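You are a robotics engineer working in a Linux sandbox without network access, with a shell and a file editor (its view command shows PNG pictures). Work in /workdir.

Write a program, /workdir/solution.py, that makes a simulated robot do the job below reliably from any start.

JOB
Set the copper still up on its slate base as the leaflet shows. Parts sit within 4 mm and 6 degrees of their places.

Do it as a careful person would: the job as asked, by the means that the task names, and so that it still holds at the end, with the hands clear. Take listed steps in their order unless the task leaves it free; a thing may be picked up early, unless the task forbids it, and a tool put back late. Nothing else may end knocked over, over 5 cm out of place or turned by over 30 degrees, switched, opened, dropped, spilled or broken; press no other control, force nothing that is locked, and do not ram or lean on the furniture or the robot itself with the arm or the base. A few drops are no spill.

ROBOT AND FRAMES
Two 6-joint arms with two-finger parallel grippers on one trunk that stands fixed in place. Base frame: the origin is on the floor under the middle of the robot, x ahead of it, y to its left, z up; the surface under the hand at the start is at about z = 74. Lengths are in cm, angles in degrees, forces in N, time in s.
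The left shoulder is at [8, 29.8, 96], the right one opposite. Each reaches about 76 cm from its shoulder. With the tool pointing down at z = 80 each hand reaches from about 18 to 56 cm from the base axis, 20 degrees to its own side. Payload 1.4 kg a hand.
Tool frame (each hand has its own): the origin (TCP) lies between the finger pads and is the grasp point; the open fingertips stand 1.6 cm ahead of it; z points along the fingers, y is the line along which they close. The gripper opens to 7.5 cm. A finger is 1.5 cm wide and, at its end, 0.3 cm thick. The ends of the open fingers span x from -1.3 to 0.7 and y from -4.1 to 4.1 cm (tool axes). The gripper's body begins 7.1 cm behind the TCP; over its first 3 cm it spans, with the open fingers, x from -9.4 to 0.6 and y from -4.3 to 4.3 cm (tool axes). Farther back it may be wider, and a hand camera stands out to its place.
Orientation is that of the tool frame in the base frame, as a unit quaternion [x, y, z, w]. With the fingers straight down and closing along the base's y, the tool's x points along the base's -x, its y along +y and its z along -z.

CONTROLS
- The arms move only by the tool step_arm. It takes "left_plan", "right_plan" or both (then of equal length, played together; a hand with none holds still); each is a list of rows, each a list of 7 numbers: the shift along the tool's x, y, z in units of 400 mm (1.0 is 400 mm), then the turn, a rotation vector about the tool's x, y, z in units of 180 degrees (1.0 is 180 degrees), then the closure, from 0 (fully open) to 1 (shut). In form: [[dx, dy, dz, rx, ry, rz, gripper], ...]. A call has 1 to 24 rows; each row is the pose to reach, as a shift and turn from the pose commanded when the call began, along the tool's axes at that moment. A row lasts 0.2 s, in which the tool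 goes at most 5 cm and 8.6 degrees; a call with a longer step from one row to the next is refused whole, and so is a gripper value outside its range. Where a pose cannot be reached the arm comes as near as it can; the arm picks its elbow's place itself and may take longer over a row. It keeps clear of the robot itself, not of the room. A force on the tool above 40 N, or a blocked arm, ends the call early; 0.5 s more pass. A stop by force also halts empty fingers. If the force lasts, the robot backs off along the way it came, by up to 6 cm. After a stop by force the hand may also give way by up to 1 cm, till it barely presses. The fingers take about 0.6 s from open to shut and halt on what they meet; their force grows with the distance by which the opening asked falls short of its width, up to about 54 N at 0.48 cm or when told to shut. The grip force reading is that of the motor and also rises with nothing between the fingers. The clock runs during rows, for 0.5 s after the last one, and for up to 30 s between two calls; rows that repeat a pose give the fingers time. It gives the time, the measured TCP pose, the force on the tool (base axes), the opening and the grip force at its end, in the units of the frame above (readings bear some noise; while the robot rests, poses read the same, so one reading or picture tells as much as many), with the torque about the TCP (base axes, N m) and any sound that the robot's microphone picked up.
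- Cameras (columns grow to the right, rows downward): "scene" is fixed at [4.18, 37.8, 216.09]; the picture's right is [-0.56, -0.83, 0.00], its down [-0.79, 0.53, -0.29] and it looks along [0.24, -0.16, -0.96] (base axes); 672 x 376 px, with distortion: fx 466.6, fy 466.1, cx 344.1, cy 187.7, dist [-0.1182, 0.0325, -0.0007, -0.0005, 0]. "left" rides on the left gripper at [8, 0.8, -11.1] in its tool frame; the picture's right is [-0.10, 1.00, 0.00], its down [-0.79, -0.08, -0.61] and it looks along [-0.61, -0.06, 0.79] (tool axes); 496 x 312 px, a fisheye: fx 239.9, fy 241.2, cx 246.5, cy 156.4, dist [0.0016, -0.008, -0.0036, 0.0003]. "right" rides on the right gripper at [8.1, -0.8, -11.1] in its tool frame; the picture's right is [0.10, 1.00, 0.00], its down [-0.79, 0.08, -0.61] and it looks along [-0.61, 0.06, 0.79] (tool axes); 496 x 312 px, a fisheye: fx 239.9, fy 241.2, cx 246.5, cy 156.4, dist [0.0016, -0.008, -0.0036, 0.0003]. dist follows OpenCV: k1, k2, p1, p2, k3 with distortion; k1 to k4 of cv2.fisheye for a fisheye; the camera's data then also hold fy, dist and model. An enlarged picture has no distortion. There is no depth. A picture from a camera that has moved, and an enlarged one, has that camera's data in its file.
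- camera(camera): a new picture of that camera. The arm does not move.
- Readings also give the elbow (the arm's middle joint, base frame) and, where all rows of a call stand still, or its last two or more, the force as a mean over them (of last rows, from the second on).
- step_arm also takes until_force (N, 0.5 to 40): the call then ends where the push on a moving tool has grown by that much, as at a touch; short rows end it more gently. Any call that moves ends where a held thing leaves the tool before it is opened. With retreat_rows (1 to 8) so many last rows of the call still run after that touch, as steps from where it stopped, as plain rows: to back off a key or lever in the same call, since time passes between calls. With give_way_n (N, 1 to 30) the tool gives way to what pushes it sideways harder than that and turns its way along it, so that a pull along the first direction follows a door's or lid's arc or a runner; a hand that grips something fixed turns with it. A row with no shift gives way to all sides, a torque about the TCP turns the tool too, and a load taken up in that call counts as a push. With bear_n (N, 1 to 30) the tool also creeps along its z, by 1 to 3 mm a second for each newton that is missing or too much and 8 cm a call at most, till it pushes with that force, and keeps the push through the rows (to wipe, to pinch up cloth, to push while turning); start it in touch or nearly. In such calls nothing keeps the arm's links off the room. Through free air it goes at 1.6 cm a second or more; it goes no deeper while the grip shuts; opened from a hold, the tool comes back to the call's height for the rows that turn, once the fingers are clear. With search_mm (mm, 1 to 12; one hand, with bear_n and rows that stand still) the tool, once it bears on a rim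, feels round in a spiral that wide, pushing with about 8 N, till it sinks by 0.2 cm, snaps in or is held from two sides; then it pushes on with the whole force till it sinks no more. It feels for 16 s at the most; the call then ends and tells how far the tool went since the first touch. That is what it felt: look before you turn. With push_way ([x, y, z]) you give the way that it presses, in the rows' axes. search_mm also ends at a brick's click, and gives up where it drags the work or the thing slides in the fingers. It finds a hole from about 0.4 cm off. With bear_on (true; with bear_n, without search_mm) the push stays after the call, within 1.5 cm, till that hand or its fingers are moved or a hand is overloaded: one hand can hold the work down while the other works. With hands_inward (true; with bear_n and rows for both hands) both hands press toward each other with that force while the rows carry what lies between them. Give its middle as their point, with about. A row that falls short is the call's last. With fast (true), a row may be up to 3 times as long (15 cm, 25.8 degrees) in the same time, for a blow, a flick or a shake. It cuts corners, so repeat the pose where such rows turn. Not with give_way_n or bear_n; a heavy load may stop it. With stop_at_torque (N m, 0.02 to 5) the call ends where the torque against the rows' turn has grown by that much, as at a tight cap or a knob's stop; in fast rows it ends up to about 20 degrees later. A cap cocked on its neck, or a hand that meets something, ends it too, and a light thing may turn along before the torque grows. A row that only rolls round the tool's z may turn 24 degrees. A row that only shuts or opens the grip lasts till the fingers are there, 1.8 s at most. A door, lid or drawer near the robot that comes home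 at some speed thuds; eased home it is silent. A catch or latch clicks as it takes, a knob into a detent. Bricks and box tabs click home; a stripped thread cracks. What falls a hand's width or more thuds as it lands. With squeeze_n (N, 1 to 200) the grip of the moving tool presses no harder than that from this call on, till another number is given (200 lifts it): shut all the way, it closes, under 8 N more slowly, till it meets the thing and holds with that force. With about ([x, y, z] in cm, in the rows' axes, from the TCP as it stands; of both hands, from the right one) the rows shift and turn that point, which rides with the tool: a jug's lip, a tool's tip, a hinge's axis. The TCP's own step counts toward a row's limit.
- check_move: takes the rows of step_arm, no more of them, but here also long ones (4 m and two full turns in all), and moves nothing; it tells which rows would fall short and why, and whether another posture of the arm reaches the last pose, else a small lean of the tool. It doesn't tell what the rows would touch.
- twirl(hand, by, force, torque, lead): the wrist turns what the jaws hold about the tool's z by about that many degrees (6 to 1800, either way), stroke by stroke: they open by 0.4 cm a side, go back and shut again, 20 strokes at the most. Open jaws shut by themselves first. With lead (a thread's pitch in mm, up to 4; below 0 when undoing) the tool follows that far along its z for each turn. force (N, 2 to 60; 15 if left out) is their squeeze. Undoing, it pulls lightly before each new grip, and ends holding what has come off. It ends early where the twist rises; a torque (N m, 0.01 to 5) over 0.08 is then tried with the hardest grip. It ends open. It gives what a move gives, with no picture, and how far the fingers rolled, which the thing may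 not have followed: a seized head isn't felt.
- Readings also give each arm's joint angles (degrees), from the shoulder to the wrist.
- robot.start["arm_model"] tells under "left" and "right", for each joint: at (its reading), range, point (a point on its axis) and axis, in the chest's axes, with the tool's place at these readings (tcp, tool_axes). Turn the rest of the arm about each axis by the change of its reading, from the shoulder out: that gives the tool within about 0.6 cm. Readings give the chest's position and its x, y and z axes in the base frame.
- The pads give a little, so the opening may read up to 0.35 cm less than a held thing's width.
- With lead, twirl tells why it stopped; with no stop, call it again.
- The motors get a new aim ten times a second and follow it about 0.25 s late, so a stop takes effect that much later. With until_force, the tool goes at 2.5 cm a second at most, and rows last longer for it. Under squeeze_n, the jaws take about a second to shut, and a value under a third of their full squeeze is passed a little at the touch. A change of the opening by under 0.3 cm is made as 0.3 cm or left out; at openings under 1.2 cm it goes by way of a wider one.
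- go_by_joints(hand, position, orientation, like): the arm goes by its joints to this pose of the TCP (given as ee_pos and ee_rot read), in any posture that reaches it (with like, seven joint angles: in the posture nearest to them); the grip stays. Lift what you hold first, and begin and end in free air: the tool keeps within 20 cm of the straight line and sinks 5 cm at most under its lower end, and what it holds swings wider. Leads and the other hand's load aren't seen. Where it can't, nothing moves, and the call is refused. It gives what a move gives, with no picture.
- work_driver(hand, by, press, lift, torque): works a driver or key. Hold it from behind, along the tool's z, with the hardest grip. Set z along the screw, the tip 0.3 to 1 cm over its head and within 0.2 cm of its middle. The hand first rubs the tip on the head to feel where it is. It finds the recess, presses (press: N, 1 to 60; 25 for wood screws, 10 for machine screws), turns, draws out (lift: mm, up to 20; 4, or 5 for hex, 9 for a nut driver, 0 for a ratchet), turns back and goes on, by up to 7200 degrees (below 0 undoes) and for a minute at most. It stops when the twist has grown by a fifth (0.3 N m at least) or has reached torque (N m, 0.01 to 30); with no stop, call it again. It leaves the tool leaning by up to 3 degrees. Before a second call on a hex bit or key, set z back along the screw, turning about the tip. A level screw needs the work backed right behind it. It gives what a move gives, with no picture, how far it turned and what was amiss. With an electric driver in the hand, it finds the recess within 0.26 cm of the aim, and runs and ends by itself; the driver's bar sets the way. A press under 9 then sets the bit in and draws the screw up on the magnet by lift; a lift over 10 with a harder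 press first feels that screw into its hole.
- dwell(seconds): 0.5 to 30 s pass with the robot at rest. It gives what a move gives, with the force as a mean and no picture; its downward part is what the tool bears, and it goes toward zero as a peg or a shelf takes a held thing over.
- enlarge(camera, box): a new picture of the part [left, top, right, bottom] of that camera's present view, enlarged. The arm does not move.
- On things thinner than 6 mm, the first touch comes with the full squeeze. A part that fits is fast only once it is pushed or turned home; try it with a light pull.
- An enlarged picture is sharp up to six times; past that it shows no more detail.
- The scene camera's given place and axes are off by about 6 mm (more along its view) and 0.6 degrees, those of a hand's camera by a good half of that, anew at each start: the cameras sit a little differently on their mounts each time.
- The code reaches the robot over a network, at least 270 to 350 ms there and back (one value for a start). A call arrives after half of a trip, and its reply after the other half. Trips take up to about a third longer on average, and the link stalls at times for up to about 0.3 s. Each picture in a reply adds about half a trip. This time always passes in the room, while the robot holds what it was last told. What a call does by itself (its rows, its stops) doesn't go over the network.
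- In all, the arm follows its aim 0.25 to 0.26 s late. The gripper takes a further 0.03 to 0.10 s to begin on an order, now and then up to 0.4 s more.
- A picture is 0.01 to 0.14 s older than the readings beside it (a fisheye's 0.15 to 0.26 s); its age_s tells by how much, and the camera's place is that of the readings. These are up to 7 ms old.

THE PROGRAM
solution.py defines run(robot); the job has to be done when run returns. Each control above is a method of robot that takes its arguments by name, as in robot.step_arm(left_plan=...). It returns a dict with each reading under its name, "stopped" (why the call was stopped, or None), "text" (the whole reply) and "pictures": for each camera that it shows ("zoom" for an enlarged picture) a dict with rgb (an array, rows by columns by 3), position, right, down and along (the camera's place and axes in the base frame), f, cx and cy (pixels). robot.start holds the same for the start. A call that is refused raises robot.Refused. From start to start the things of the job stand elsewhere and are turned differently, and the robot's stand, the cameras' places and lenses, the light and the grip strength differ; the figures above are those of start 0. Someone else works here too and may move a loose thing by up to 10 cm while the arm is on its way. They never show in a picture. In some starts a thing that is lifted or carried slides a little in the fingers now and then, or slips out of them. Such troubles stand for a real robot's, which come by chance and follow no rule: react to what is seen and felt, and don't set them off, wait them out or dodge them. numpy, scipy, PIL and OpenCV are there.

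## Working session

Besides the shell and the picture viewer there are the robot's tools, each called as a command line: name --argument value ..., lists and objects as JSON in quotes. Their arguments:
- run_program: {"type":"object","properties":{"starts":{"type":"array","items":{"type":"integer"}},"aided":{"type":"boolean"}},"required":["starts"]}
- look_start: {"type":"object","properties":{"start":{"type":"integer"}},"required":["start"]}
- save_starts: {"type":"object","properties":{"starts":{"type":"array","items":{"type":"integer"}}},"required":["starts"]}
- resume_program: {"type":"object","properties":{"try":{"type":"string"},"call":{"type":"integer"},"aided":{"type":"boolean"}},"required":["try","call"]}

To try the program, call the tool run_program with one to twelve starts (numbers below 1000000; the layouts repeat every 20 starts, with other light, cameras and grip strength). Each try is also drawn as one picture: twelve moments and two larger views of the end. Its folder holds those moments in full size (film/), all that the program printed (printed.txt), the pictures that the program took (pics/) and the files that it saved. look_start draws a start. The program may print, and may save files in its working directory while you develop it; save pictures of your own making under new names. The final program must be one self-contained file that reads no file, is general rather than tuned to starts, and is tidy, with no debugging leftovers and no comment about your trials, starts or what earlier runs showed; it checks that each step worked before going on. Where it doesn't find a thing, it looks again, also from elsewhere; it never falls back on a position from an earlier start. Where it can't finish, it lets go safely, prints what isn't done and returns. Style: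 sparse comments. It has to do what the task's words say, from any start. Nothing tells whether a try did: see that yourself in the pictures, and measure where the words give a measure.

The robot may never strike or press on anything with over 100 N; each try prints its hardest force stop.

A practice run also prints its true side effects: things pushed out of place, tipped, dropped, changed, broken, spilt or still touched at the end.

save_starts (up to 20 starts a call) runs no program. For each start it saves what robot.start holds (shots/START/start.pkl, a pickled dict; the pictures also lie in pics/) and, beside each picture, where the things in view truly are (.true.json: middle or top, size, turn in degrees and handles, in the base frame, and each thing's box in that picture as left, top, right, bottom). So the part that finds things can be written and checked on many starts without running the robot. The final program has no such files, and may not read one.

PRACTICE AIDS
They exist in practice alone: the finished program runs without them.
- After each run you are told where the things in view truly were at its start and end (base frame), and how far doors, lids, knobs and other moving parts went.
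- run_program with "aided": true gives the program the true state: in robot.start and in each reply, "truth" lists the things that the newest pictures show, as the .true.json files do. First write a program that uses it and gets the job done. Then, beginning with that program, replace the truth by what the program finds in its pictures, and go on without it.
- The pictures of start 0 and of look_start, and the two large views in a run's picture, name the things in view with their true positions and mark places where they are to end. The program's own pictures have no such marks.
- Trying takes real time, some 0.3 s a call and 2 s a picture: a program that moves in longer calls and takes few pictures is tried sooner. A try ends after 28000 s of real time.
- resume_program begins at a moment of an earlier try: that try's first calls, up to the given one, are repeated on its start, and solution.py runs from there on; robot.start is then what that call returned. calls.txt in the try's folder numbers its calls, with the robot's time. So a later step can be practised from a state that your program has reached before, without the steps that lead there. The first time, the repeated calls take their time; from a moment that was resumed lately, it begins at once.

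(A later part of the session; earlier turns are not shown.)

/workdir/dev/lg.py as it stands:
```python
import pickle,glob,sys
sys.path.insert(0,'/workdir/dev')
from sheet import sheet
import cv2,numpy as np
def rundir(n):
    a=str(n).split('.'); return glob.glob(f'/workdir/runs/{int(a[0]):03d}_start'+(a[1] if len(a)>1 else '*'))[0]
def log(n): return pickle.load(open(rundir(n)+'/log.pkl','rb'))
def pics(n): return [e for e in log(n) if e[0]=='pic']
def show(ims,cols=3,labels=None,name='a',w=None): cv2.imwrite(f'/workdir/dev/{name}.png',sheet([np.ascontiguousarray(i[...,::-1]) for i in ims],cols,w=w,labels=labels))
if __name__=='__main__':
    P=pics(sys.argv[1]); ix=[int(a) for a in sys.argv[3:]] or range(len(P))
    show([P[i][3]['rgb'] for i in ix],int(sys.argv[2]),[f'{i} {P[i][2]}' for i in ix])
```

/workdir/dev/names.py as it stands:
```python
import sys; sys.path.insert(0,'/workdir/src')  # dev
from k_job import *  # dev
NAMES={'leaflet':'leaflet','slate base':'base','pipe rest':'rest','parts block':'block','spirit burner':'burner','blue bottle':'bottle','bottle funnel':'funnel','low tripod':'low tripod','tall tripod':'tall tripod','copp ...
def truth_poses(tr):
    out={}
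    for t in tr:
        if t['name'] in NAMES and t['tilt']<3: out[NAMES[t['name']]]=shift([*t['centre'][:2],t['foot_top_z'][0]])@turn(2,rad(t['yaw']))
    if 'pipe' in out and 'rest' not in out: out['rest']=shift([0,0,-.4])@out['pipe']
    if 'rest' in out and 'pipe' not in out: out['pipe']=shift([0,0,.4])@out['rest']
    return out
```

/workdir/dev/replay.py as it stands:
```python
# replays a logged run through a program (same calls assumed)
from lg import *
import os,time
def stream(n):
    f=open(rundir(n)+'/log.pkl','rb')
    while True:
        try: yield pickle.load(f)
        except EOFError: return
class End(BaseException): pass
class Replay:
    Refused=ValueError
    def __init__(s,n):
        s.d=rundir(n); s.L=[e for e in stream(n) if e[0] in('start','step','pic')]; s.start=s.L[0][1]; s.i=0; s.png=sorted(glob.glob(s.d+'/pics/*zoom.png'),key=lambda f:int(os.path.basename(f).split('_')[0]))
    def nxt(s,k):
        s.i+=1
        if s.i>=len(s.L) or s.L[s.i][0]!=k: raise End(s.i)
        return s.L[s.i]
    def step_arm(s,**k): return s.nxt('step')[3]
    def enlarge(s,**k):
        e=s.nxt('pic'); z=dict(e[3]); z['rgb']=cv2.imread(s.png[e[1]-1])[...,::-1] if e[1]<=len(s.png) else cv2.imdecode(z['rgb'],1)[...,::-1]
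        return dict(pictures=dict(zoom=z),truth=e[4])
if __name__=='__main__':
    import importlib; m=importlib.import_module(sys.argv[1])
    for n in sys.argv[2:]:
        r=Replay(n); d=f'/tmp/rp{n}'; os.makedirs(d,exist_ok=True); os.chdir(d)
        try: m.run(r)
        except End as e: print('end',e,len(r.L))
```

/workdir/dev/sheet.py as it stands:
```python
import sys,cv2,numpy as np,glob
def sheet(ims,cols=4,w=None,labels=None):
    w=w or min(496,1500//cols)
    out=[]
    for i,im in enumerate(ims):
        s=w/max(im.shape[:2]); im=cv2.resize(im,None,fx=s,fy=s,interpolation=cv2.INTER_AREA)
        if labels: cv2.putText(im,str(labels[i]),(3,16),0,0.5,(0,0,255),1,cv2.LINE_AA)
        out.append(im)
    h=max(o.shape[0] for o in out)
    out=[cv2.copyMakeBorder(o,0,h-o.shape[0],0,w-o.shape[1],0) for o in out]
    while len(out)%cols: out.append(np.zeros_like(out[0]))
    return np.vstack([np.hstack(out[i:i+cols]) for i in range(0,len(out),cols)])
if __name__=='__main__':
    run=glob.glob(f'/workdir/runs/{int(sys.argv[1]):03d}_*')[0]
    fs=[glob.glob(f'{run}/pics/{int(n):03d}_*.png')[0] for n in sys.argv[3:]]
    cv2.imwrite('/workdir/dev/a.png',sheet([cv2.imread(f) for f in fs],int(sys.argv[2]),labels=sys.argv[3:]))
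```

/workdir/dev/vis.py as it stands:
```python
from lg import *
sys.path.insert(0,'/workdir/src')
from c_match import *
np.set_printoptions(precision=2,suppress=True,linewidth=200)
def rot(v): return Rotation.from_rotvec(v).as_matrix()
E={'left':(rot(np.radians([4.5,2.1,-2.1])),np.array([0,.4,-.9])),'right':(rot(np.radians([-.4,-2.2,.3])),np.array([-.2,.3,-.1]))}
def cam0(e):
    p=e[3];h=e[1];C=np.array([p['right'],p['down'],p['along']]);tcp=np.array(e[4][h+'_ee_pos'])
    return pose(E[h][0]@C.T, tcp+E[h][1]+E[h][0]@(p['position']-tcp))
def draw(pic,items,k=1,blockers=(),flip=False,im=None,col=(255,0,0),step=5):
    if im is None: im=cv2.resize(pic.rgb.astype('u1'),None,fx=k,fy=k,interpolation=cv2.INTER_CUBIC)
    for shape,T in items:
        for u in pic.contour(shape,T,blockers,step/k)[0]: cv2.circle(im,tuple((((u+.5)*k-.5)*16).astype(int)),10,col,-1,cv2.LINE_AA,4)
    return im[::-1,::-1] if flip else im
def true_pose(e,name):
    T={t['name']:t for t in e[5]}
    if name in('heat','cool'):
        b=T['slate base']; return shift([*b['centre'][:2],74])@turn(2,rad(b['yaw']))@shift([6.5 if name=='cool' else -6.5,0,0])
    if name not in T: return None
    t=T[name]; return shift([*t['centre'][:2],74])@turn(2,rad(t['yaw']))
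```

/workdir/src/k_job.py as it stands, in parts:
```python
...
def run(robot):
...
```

```bash
cd /workdir/dev; rm -f a.png; python3 sv.py 17.40 4 400 9 10 11:thermometer 13:thermometer 189 199 200 210
```

```text
(no output)
```

View /workdir/dev/a.png

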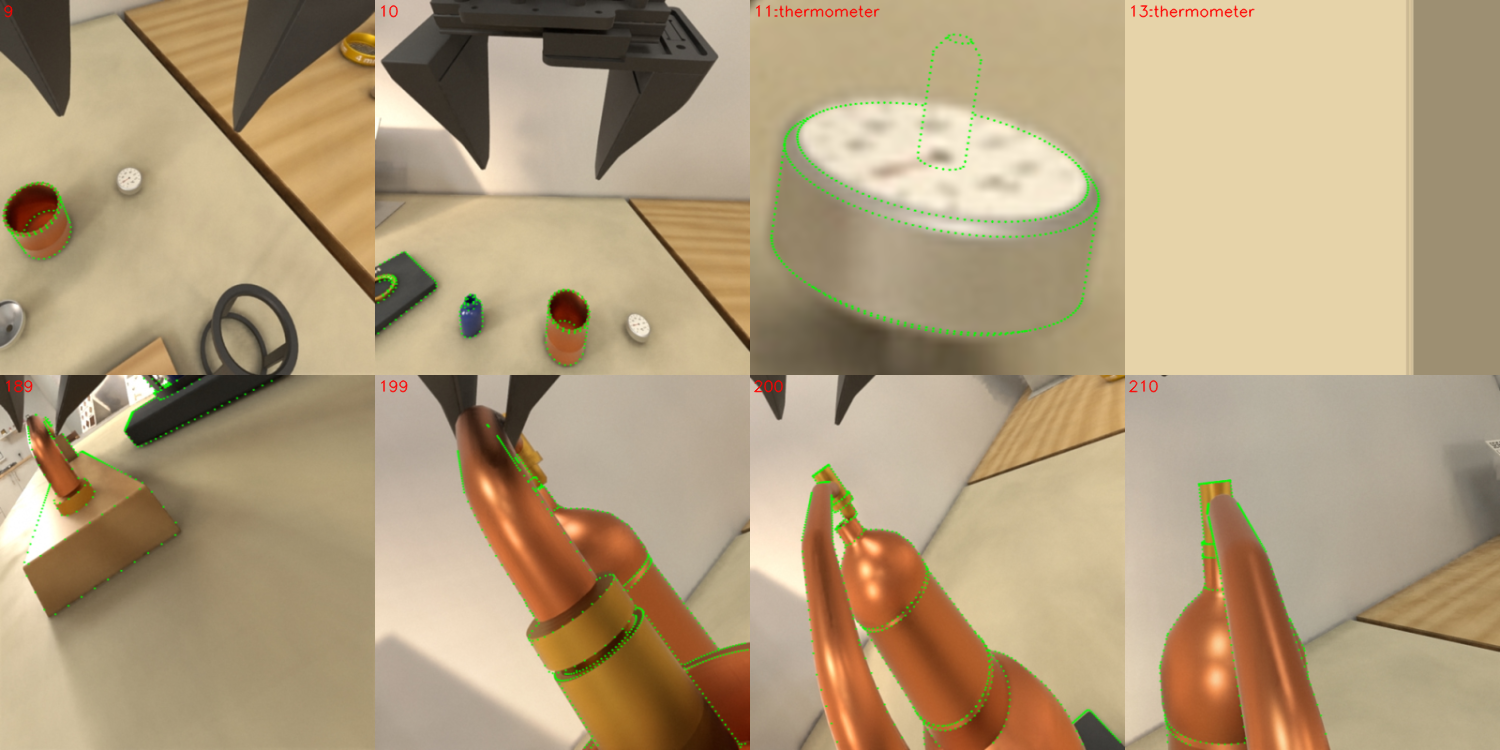

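```bash
cd /workdir/runs; for s in 46 48 52 55; do echo "== $s"; awk '/PICK pipe/{f=1} /PICK thermo/{f=0} f' 017_start$s/log.txt | grep -v appr | sed -E 's/ +/ /g; s/ (bucket|column|pot|basket|steam|tall t|low tr|bottle|funnel|base|burner) ?:[0-9()]+//g; s/ c[0-9]+//' | tr '\n' ';' | sed 's/PICK/\nPICK/g'; echo; done
```

```text
== 46

PICK pipe right tilt 60 t=1133 cpu 71; p223 pipe:63 rest:66 thermo:77; p224 pipe:73 rest:74 thermo:91; p225 pipe:64 rest:64 thermo:81; p226 pipe:68 rest:69 thermo:82; p227 pipe:68 rest:69 thermo:81; closed 1.08 1.20; p228 pipe:66 rest:69;PLACE pipe right on dome t=1164; p229 pipe:76 coil:50 dome:72; p230 pipe:69 coil:84 dome:69; hover 2.00 0.11 1.03 1.16; p231 pipe:71 coil:87 dome:70; hover 2.00 0.14 1.53 0.53; p232 pipe:70 coil:88 dome:71; hover 2.00 0.13 1.71 0.35; p233 pipe:70 coil:88 dome:73; hover 1.55 0.07 1.64 0.05; p234 pipe:73 dome:70 coil:91; lower 0.45 0.03 0.42 0.21; p235 pipe:72 dome:67 coil:81; lower 0.10 0.07 0.04 0.11; p236 pipe:74 dome:71; placed pipe 0.08 0.06 0.50; plan thermometer 18.73;
== 48

PICK pipe left tilt 70 t=983 cpu 72; p181 pipe:74 rest:60 block:55; p182 pipe:64 rest:67 thermo:75 block:60; p183 pipe:72 rest:67 thermo:74 block:57; p184 pipe:71 rest:68 thermo:76 block:54; closed 1.12 1.20; p185 pipe:70 rest:78;PLACE pipe left on dome t=1012; p186 pipe:68 coil:51 dome:66; p187 pipe:70 coil:60 dome:60; hover 2.00 0.16 0.99 0.96; p188 pipe:72 coil:62 dome:60; hover 2.00 0.16 1.34 0.70; p189 pipe:72 coil:59 dome:61; hover 2.00 0.09 1.58 0.41; p190 pipe:71 coil:62 dome:63; hover 2.00 0.09 1.79 0.41; p191 pipe:70 coil:59 dome:62; hover 1.55 0.05 1.63 0.03; p192 pipe:78 dome:69 coil:65; lower 0.45 0.05 0.31 0.09; p193 pipe:80 dome:69 coil:66; lower 0.10 0.02 0.21 0.04; p194 coil:41 pipe:73 dome:72; placed pipe 0.21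 -0.01 0.43; plan thermometer 3.78;
== 52

PICK pipe left tilt 50 t=896 cpu 57; p171 pipe:74 rest:81 block:83; p172 pipe:75 rest:68; p173 pipe:78 rest:72 block:79; p174 pipe:81 rest:73 block:61; closed 1.12 1.20; p175 pipe:69 rest:79 block:85;PLACE pipe left on dome t=923; p176 pipe:68 coil:47 dome:78; p177 pipe:72 coil:56 dome:78; hover 2.00 0.04 1.87 0.19; p178 pipe:70 coil:63 dome:73; hover 1.55 0.10 1.48 0.18; p179 pipe:77 dome:71 coil:66; lower 0.45 0.04 0.45 0.16; p180 pipe:77 dome:68 coil:66; lower 0.10 0.06 0.06 0.07; p181 coil:64(50) pipe:70 dome:88; placed pipe 0.43 0.23 0.97; placed pipe 0.43 0.23 0.97; plan pipe 0.55;
PICK pipe right tilt 76 t=952 cpu 59; p182 coil:20 pipe:67 dome:67; p183 pipe:69 dome:66; p184 pipe:52 coil:16 dome:53; p185 pipe:55 coil:16 dome:50; closed 1.11 1.20; p186 pipe:56 dome:56 coil:50;PLACE pipe right on dome t=993; p187 pipe:36 coil:33 dome:63; p188 pipe:50 coil:20 dome:60; p189 pipe:57 coil:28 dome:61; hover 2.00 0.07 1.72 0.49; p190 pipe:57 coil:27 dome:61; hover 1.55 0.05 1.51 0.08; p191 pipe:62 dome:64 coil:55; lower 0.45 0.11 0.59 0.37; p192 pipe:58 dome:66 coil:62; lower 0.10 0.12 0.20 0.18; p193 pipe:69 dome:68; placed pipe 0.16 0.18 0.91; plan thermometer 0.55;
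== 55

PICK pipe left tilt 60 t=1132 cpu 89; p206 pipe:81 rest:76 block:65; p207 pipe:81 rest:73; closed 1.41 1.50; p208 pipe:12 rest:17; p209 pipe:13 rest:17;TROUBLE the pipe is not where it was t=1153; relock pipe 0.56; p210 pipe:56 rest:24;PLACE pipe left on dome t=1155; p211 pipe:82 coil:68 dome:74; p212 pipe:81 coil:75 dome:73; hover 2.00 0.27 1.11 0.85; p213 pipe:79 coil:77 dome:76; hover 2.00 0.26 1.40 0.77; p214 pipe:79 coil:78 dome:75; hover 2.00 0.14 1.55 0.45; p215 pipe:79 coil:77 dome:74; hover 2.00 0.13 2.01 0.11; p216 pipe:77 coil:75 dome:73; hover 1.55 0.06 1.18 0.36; p217 pipe:79 coil:80 dome:76; hover 1.55 0.06 1.53 0.07; p218 pipe:84 dome:70 coil:78; lower 0.45 0.13 0.65 0.32; p219 pipe:85 dome:71 coil:78; lower 0.10 0.12 0.51 0.30; p220 pipe:83 dome:68 coil:85; lower -0.20 0.04 0.07 0.37; p221 coil:64 pipe:82 dome:66; placed pipe 0.04 0.01 0.13; plan thermometer 1.87;
```

```bash
cd /workdir/dev; cat > mv.py <<'E'
# mv.py cols width run:pic[:thing][:raw] ... : like sv.py, over several runs
import sys,subprocess,cv2
from sheet import sheet
cols,W=int(sys.argv[1]),sys.argv[2]; runs={}
for a in sys.argv[3:]: runs.setdefault(a.split(':')[0],[]).append(a.split(':',1)[1])
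ims={}
for n,v in runs.items():
    subprocess.run(['python3','sv.py',n,str(len(v)),W,*v],check=True); im=cv2.imread('a.png'); w=im.shape[1]//len(v)
    for k,x in enumerate(v): ims[n+':'+x]=im[:,k*w:k*w+w].copy(); cv2.putText(ims[n+':'+x],n,(4,36),0,.5,(0,0,255),1)
cv2.imwrite('a.png',sheet([ims[a] for a in sys.argv[3:]],cols))
E
rm -f a.png; python3 mv.py 4 380 17.46:233 17.48:191 17.52:178 17.52:181 17.52:182 17.52:190 17.55:207 17.55:208
```

```text
(no output)
```

View /workdir/dev/a.png

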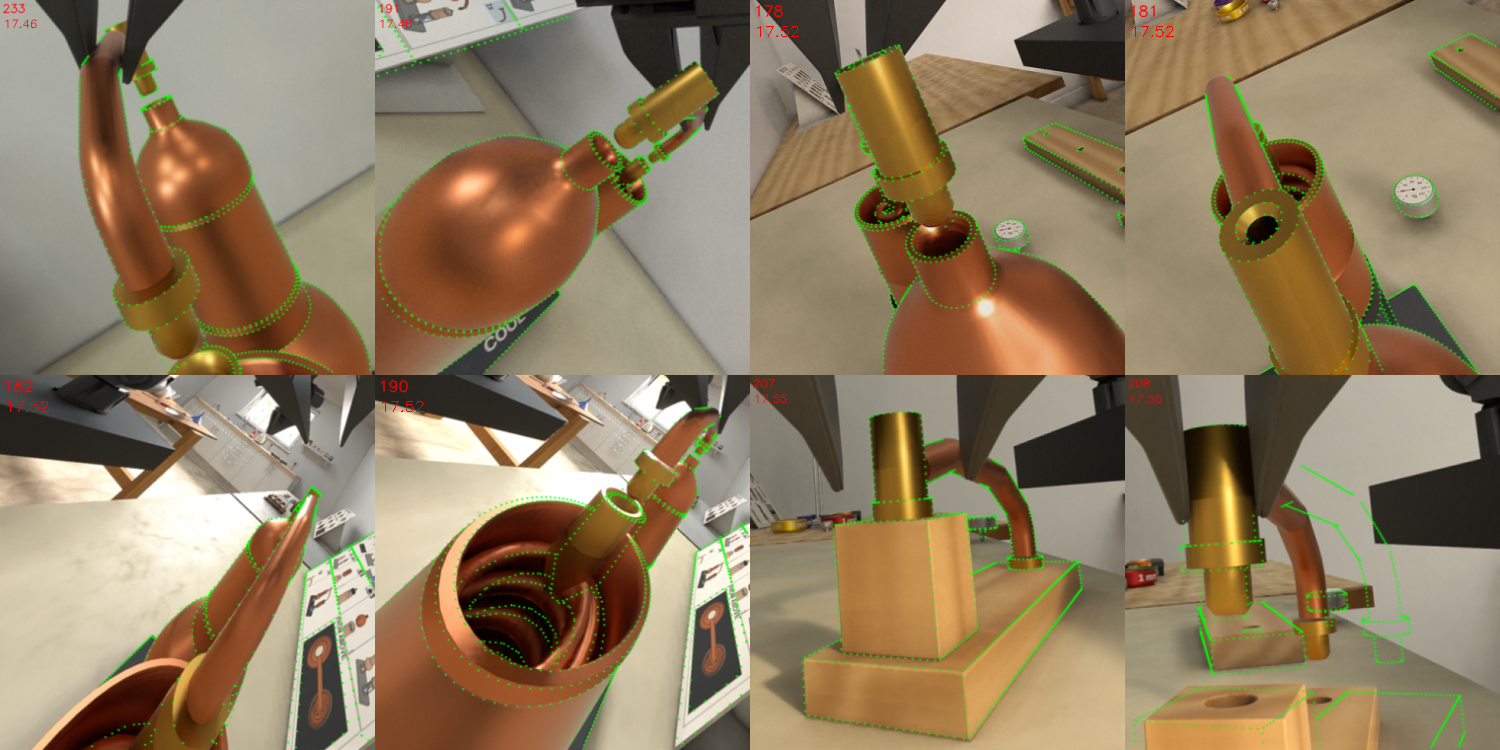

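```bash
cd /workdir/runs; awk '/PICK bottle/{f=1} /PICK funnel/{f=0} f' 017_start51/log.txt | cut -c1-130 | head -60; tail -12 017_start51/log.txt | cut -c1-130; grep "sighted coil" 017_start51/log.txt
```

```text
PICK bottle left tilt 45 t=147 c53 cpu 39
   p23 c56 bottle:66
TROUBLE out of reach t=154 c56
     plan bottle 1.89
PICK bottle right tilt 55 t=154 c56 cpu 40
   p24 c62 bottle:65 block:86
   p25 c64 bottle:65 block:88
     appr 0.35 -0.17 0.06
TROUBLE out of reach t=182 c64
     plan bottle 2.14
PICK bottle left tilt 55 t=189 c66 cpu 40
   p26 c72 bottle:73
   p27 c74 bottle:70
     appr 0.20 0.06 0.56
   p28 c76 bottle:70
     appr 0.30 0.03 0.53
   p29 c78 bottle:73
     appr 0.23 -0.04 0.18
   p30 c80 bottle:74
     appr 0.09 -0.05 0.24
     closed 1.67 1.70
   p31 c84 bottle:79
PLACE bottle left on base t=231 c84
  STOP call 85: stopped in row 9 (left hand): the held thing left the tool; the commanded pose is now the measured one | 't: 234.8
TROUBLE stopped in row 9 (left hand): the held thing left the tool; the commanded pose is now the measured one t=235 c85
     dropped bottle
   p32 c91 block:79 coil:53 rest:74 thermo:48 pipe:80 burner:70 funnel:75 bucket:65 base:80
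     sighted bottle 1 0.78 0.00 0.96 0 33.56 -23.44 75.50
   p32 c91
   p33 c94 block:89 thermo:60
     sighted bottle 1 0.86 0.00 1.00 1 33.42 -23.45 75.73
   p33 c94
     plan bottle 7.94
PICK bottle left tilt 60 t=258 c94 cpu 44
   p34 c100 bottle:63 block:80
   p35 c102 bottle:60 block:91
     appr -0.07 -0.31 0.24
   p36 c104 bottle:62 block:91
     appr 0.03 -0.05 0.03
     closed 3.08 3.20
   p37 c108 bottle:62
PLACE bottle left on base t=296 c108
   p38 c112 bottle:73 bucket:70 base:89
   p39 c114 bottle:75 bucket:60 base:85
     hover 1.70 0.54 0.73 2.13
   p40 c116 bottle:80 bucket:63 base:84
     hover 1.70 0.15 1.18 1.02
   p41 c118 bottle:80 bucket:60 base:84
     hover 1.70 0.14 1.44 0.70
   p42 c120 bottle:81 bucket:67 base:83
     hover 1.25 0.11 1.18 0.11
   p43 c122 bottle:79 base:80
     lower 0.15 0.11 0.09 0.79
   p44 c126 bottle:75 base:87
     placed bottle 0.16 0.05 0.18
     plan funnel 1.31
   p124 c333 steam :73 pot:69 tall t:57 bucket:95 funnel:66 bottle:66
     lower 0.85 0.06 0.73 0.08
   p125 c335 steam :67 pot:74 tall t:57 bucket:95 funnel:64 bottle:74
     lower 0.10 0.05 0.03 0.16
   p126 c339 steam :72 pot:73 tall t:55 bucket:96 funnel:61 bottle:71 coil:92 base:89
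     placed steam plate 0.05 0.03 0.43
     plan coil inf
   p127 c342 coil:54 block:88 low tr:57 pot:54 tall t:59 base:84
     plan coil inf
   p128 c344 coil:55 block:86 low tr:53 pot:61 tall t:61 base:87
     plan coil inf
   p129 c346 coil:55 block:77 low tr:41 pot:79 tall t:70 base:91
     sighted coil 1 0.87 0.00 1.00 1 51.22 -9.77 76.46
```

```bash
cd /workdir/dev; python3 - <<'E'
from replay import *
from names import *
np.set_printoptions(precision=1,suppress=True,linewidth=200)
for e in stream('17.51'):
    if e[0]=='state' and e[1] in (22,23,24,25,26,30,127,129):
        s=e[2]; n='bottle' if e[1]<100 else 'coil'; T=s['things'][n]
        print(e[1],s['arm'],np.degrees(s['q']),'off',np.degrees(s['e'][6:12]),'tool',s['tool'][:3,3],T[:3,3],T[:3,2].round(2)*10)
E
rm -f a.png; python3 sv.py 17.51 4 380 23 25 127 129
```

```text
22 left [-25.3  35.4  95.6  16.9 -18.1 -26.7] off [ 0.2  0.7 -0.8  0.8  0.   0.8] tool [48.9  6.4 83.4] [ 29.3 -29.4  74. ] [ 0. -0. 10.]
23 left [-68.7  58.9  56.3  18.3  -1.2  -1.8] off [ 0.2  0.7 -0.7  0.8 -0.1  0.8] tool [ 29.1 -29.   84.1] [ 29.2 -29.3  74. ] [ 0.  0. 10.]
24 right [-28.    4.1 146.7  30.8  54.   94. ] off [-0.1 -0.4  0.6 -0.7  0.5 -2.8] tool [ 29.3 -30.2  83.5] [ 29.4 -29.3  74. ] [ 0.   0.1 10. ]
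25 right [-27.2  20.9 149.   14.8  53.5  97.1] off [-0.1 -0.9  1.2 -0.9  0.7 -3. ] tool [ 28.9 -29.9  77.2] [ 29.4 -29.3  74. ] [-0.   0.1 10. ]
26 left [-61.2  61.1  55.8  16.9 -36.3 -30.8] off [ 0.3  0.7 -0.6  1.   0.   0.7] tool [ 29.6 -28.6  84.1] [ 29.4 -29.3  74.1] [-0.   0.1 10. ]
30 left [-60.1  68.2  51.4  18.1 -41.1 -36.9] off [ 0.2  0.6 -0.5  1.   0.1  0.7] tool [ 29.6 -28.4  79.6] [ 29.3 -29.2  74.1] [ 0.   0.1 10. ]
127 right [12.3 25.9 98.2 33.5 21.7 49.4] off [-0.2 -0.3  0.6 -0.6  1.2 -3.1] tool [ 47.7 -18.   87.8] [ 46.4 -10.2  76.3] [ 9.9  1.4 -0.1]
129 right [ 40.5  28.   94.9  36.2 -28.6 -51.5] off [-0.3 -0.1  0.5 -0.7  1.2 -3.1] tool [42.8 -5.  88. ] [ 46.5 -10.2  76.3] [ 9.9  1.4 -0.1]
```

View /workdir/dev/a.png

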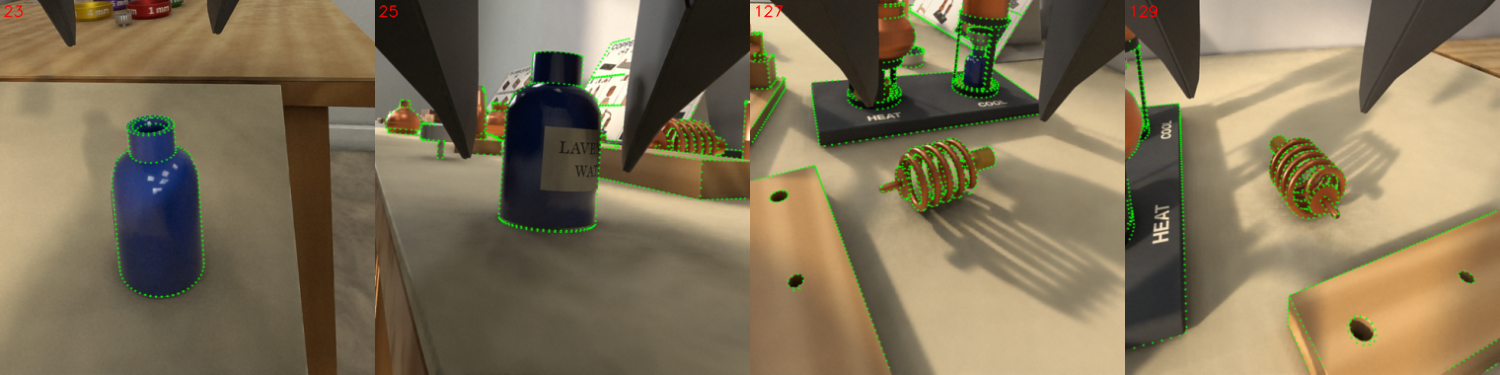

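```bash
cd /workdir/runs; grep -B5 -A9 "TROUBLE the coil" 017_start48/log.txt | cut -c1-130; grep -B5 -A9 "TROUBLE the steam" 017_start55/log.txt | cut -c1-130;  awk '/PICK base/{f=1} /PICK bottle/{f=0} f' 017_start55/log.txt | cut -c1-100; grep -h "sighted leaflet" 017*/log.txt; grep -h slack 017*/log.txt
```

```text
     placed steam plate 0.10 -0.05 0.15
     plan coil 3.37
PICK coil right tilt 75 t=676 c317 cpu 59
   p126 c323 coil:32
   p127 c324 coil:31
TROUBLE the coil is not where it was t=694 c324
   p128 c330 tall t:50 base:91
     sighted coil 0 0.87 0.00 1.00 0 58.51 -30.03 78.89
   p128 c330
     plan coil 3.41
PICK coil right tilt 75 t=709 c330 cpu 62
   p129 c333 coil:61
   p130 c335 coil:64
   p131 c337 coil:66
     appr -0.07 0.08 0.07
     plan steam plate 1.20
PICK steam plate left tilt 40 t=746 c337 cpu 74
   p134 c342 steam :83
   p135 c344 steam :2
   p136 c345 steam :2
TROUBLE the steam plate is not where it was t=767 c345
   p137 c352 basket:55 dome:76 column:74
     sighted steam plate 0 1.09 0.00 1.00 0 43.98 43.29 75.40
   p137 c352
     plan steam plate 1.20
PICK steam plate left tilt 40 t=783 c352 cpu 76
   p138 c355 steam :82 dome:78
   p139 c357 steam :87 dome:86
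   p140 c359 steam :86 dome:86
     appr 0.03 0.29 0.29
PICK base left tilt 40 t=187 c60 cpu 56
   p28 c65 coil:65 base:79
   p29 c67 coil:66 base:75
     appr -0.10 0.06 -0.09
     closed 4.90 4.95
     pull 2.96
   p30 c71 base:74 coil:58
     pull 1.69
   p31 c73 base:75 coil:68
     pull 0.53
   p32 c78 coil:65 base:82
     plan burner 2.98
PICK burner left tilt 35 t=231 c78 cpu 57
   p33 c81 burner:79 basket:80 low tr:69 rest:77
   p34 c83 burner:69 basket:79 low tr:69
     appr 0.00 -0.07 0.01
     closed 3.49 3.55
   p35 c87 burner:67 low tr:74
PLACE burner left on base t=250 c87
   p36 c90 burner:69 base:88
   p37 c92 burner:64 base:82
     hover 1.70 0.18 1.03 1.15
   p38 c94 burner:64 base:83
     hover 1.70 0.22 1.22 0.33
   p39 c96 burner:65 base:83
     hover 1.70 0.33 1.18 0.50
   p40 c98 burner:64 base:83
     hover 1.70 0.04 1.76 0.17
   p41 c100 burner:66 base:84
     hover 1.25 0.06 1.25 0.12
   p42 c102 burner:66 base:80
     lower 0.15 0.05 0.45 0.19
   p43 c104 burner:67 base:81
     lower -0.15 0.06 0.42 0.13
   p44 c106 burner:66 base:80
     lower -0.45 0.04 0.41 0.17
   p45 c109 burner:64 base:85
     hover 1.25 0.19 1.45 0.30
   p46 c111 burner:66 base:84
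     hover 1.25 0.28 0.90 0.53
   p47 c113 burner:67 base:84
     hover 1.25 0.06 1.23 0.05
   p48 c115 burner:64 base:82
     lower 0.15 0.14 0.16 0.10
   p49 c119 burner:76 base:78
     placed burner 0.16 0.09 0.32
     plan bottle 2.92
     sighted leaflet 0 0.49 0.00 0.80 0 76.46 38.49 87.38
     sighted leaflet 0 0.51 0.00 0.99 0 76.31 38.49 87.57
     sighted leaflet 0 0.49 0.00 0.50 0 88.00 -10.41 86.88
     sighted leaflet 0 0.62 0.00 1.00 0 83.78 28.24 87.96
     sighted leaflet 0 0.53 0.00 0.91 0 78.64 34.62 87.58
     sighted leaflet 0 0.48 0.00 0.43 0 85.66 -42.82 87.06
     sighted leaflet 0 0.55 0.00 0.96 0 78.52 33.69 87.53
     sighted leaflet 0 0.49 0.00 0.96 0 78.17 39.25 87.67
     sighted leaflet 0 0.70 0.00 0.73 0 78.29 39.74 87.37
     sighted leaflet 0 0.64 0.00 0.66 0 72.01 53.18 87.34
     slack 67.50
     slack 24.95
     slack -21.27
     slack 65.43
     slack 66.95
     slack 8.08
```

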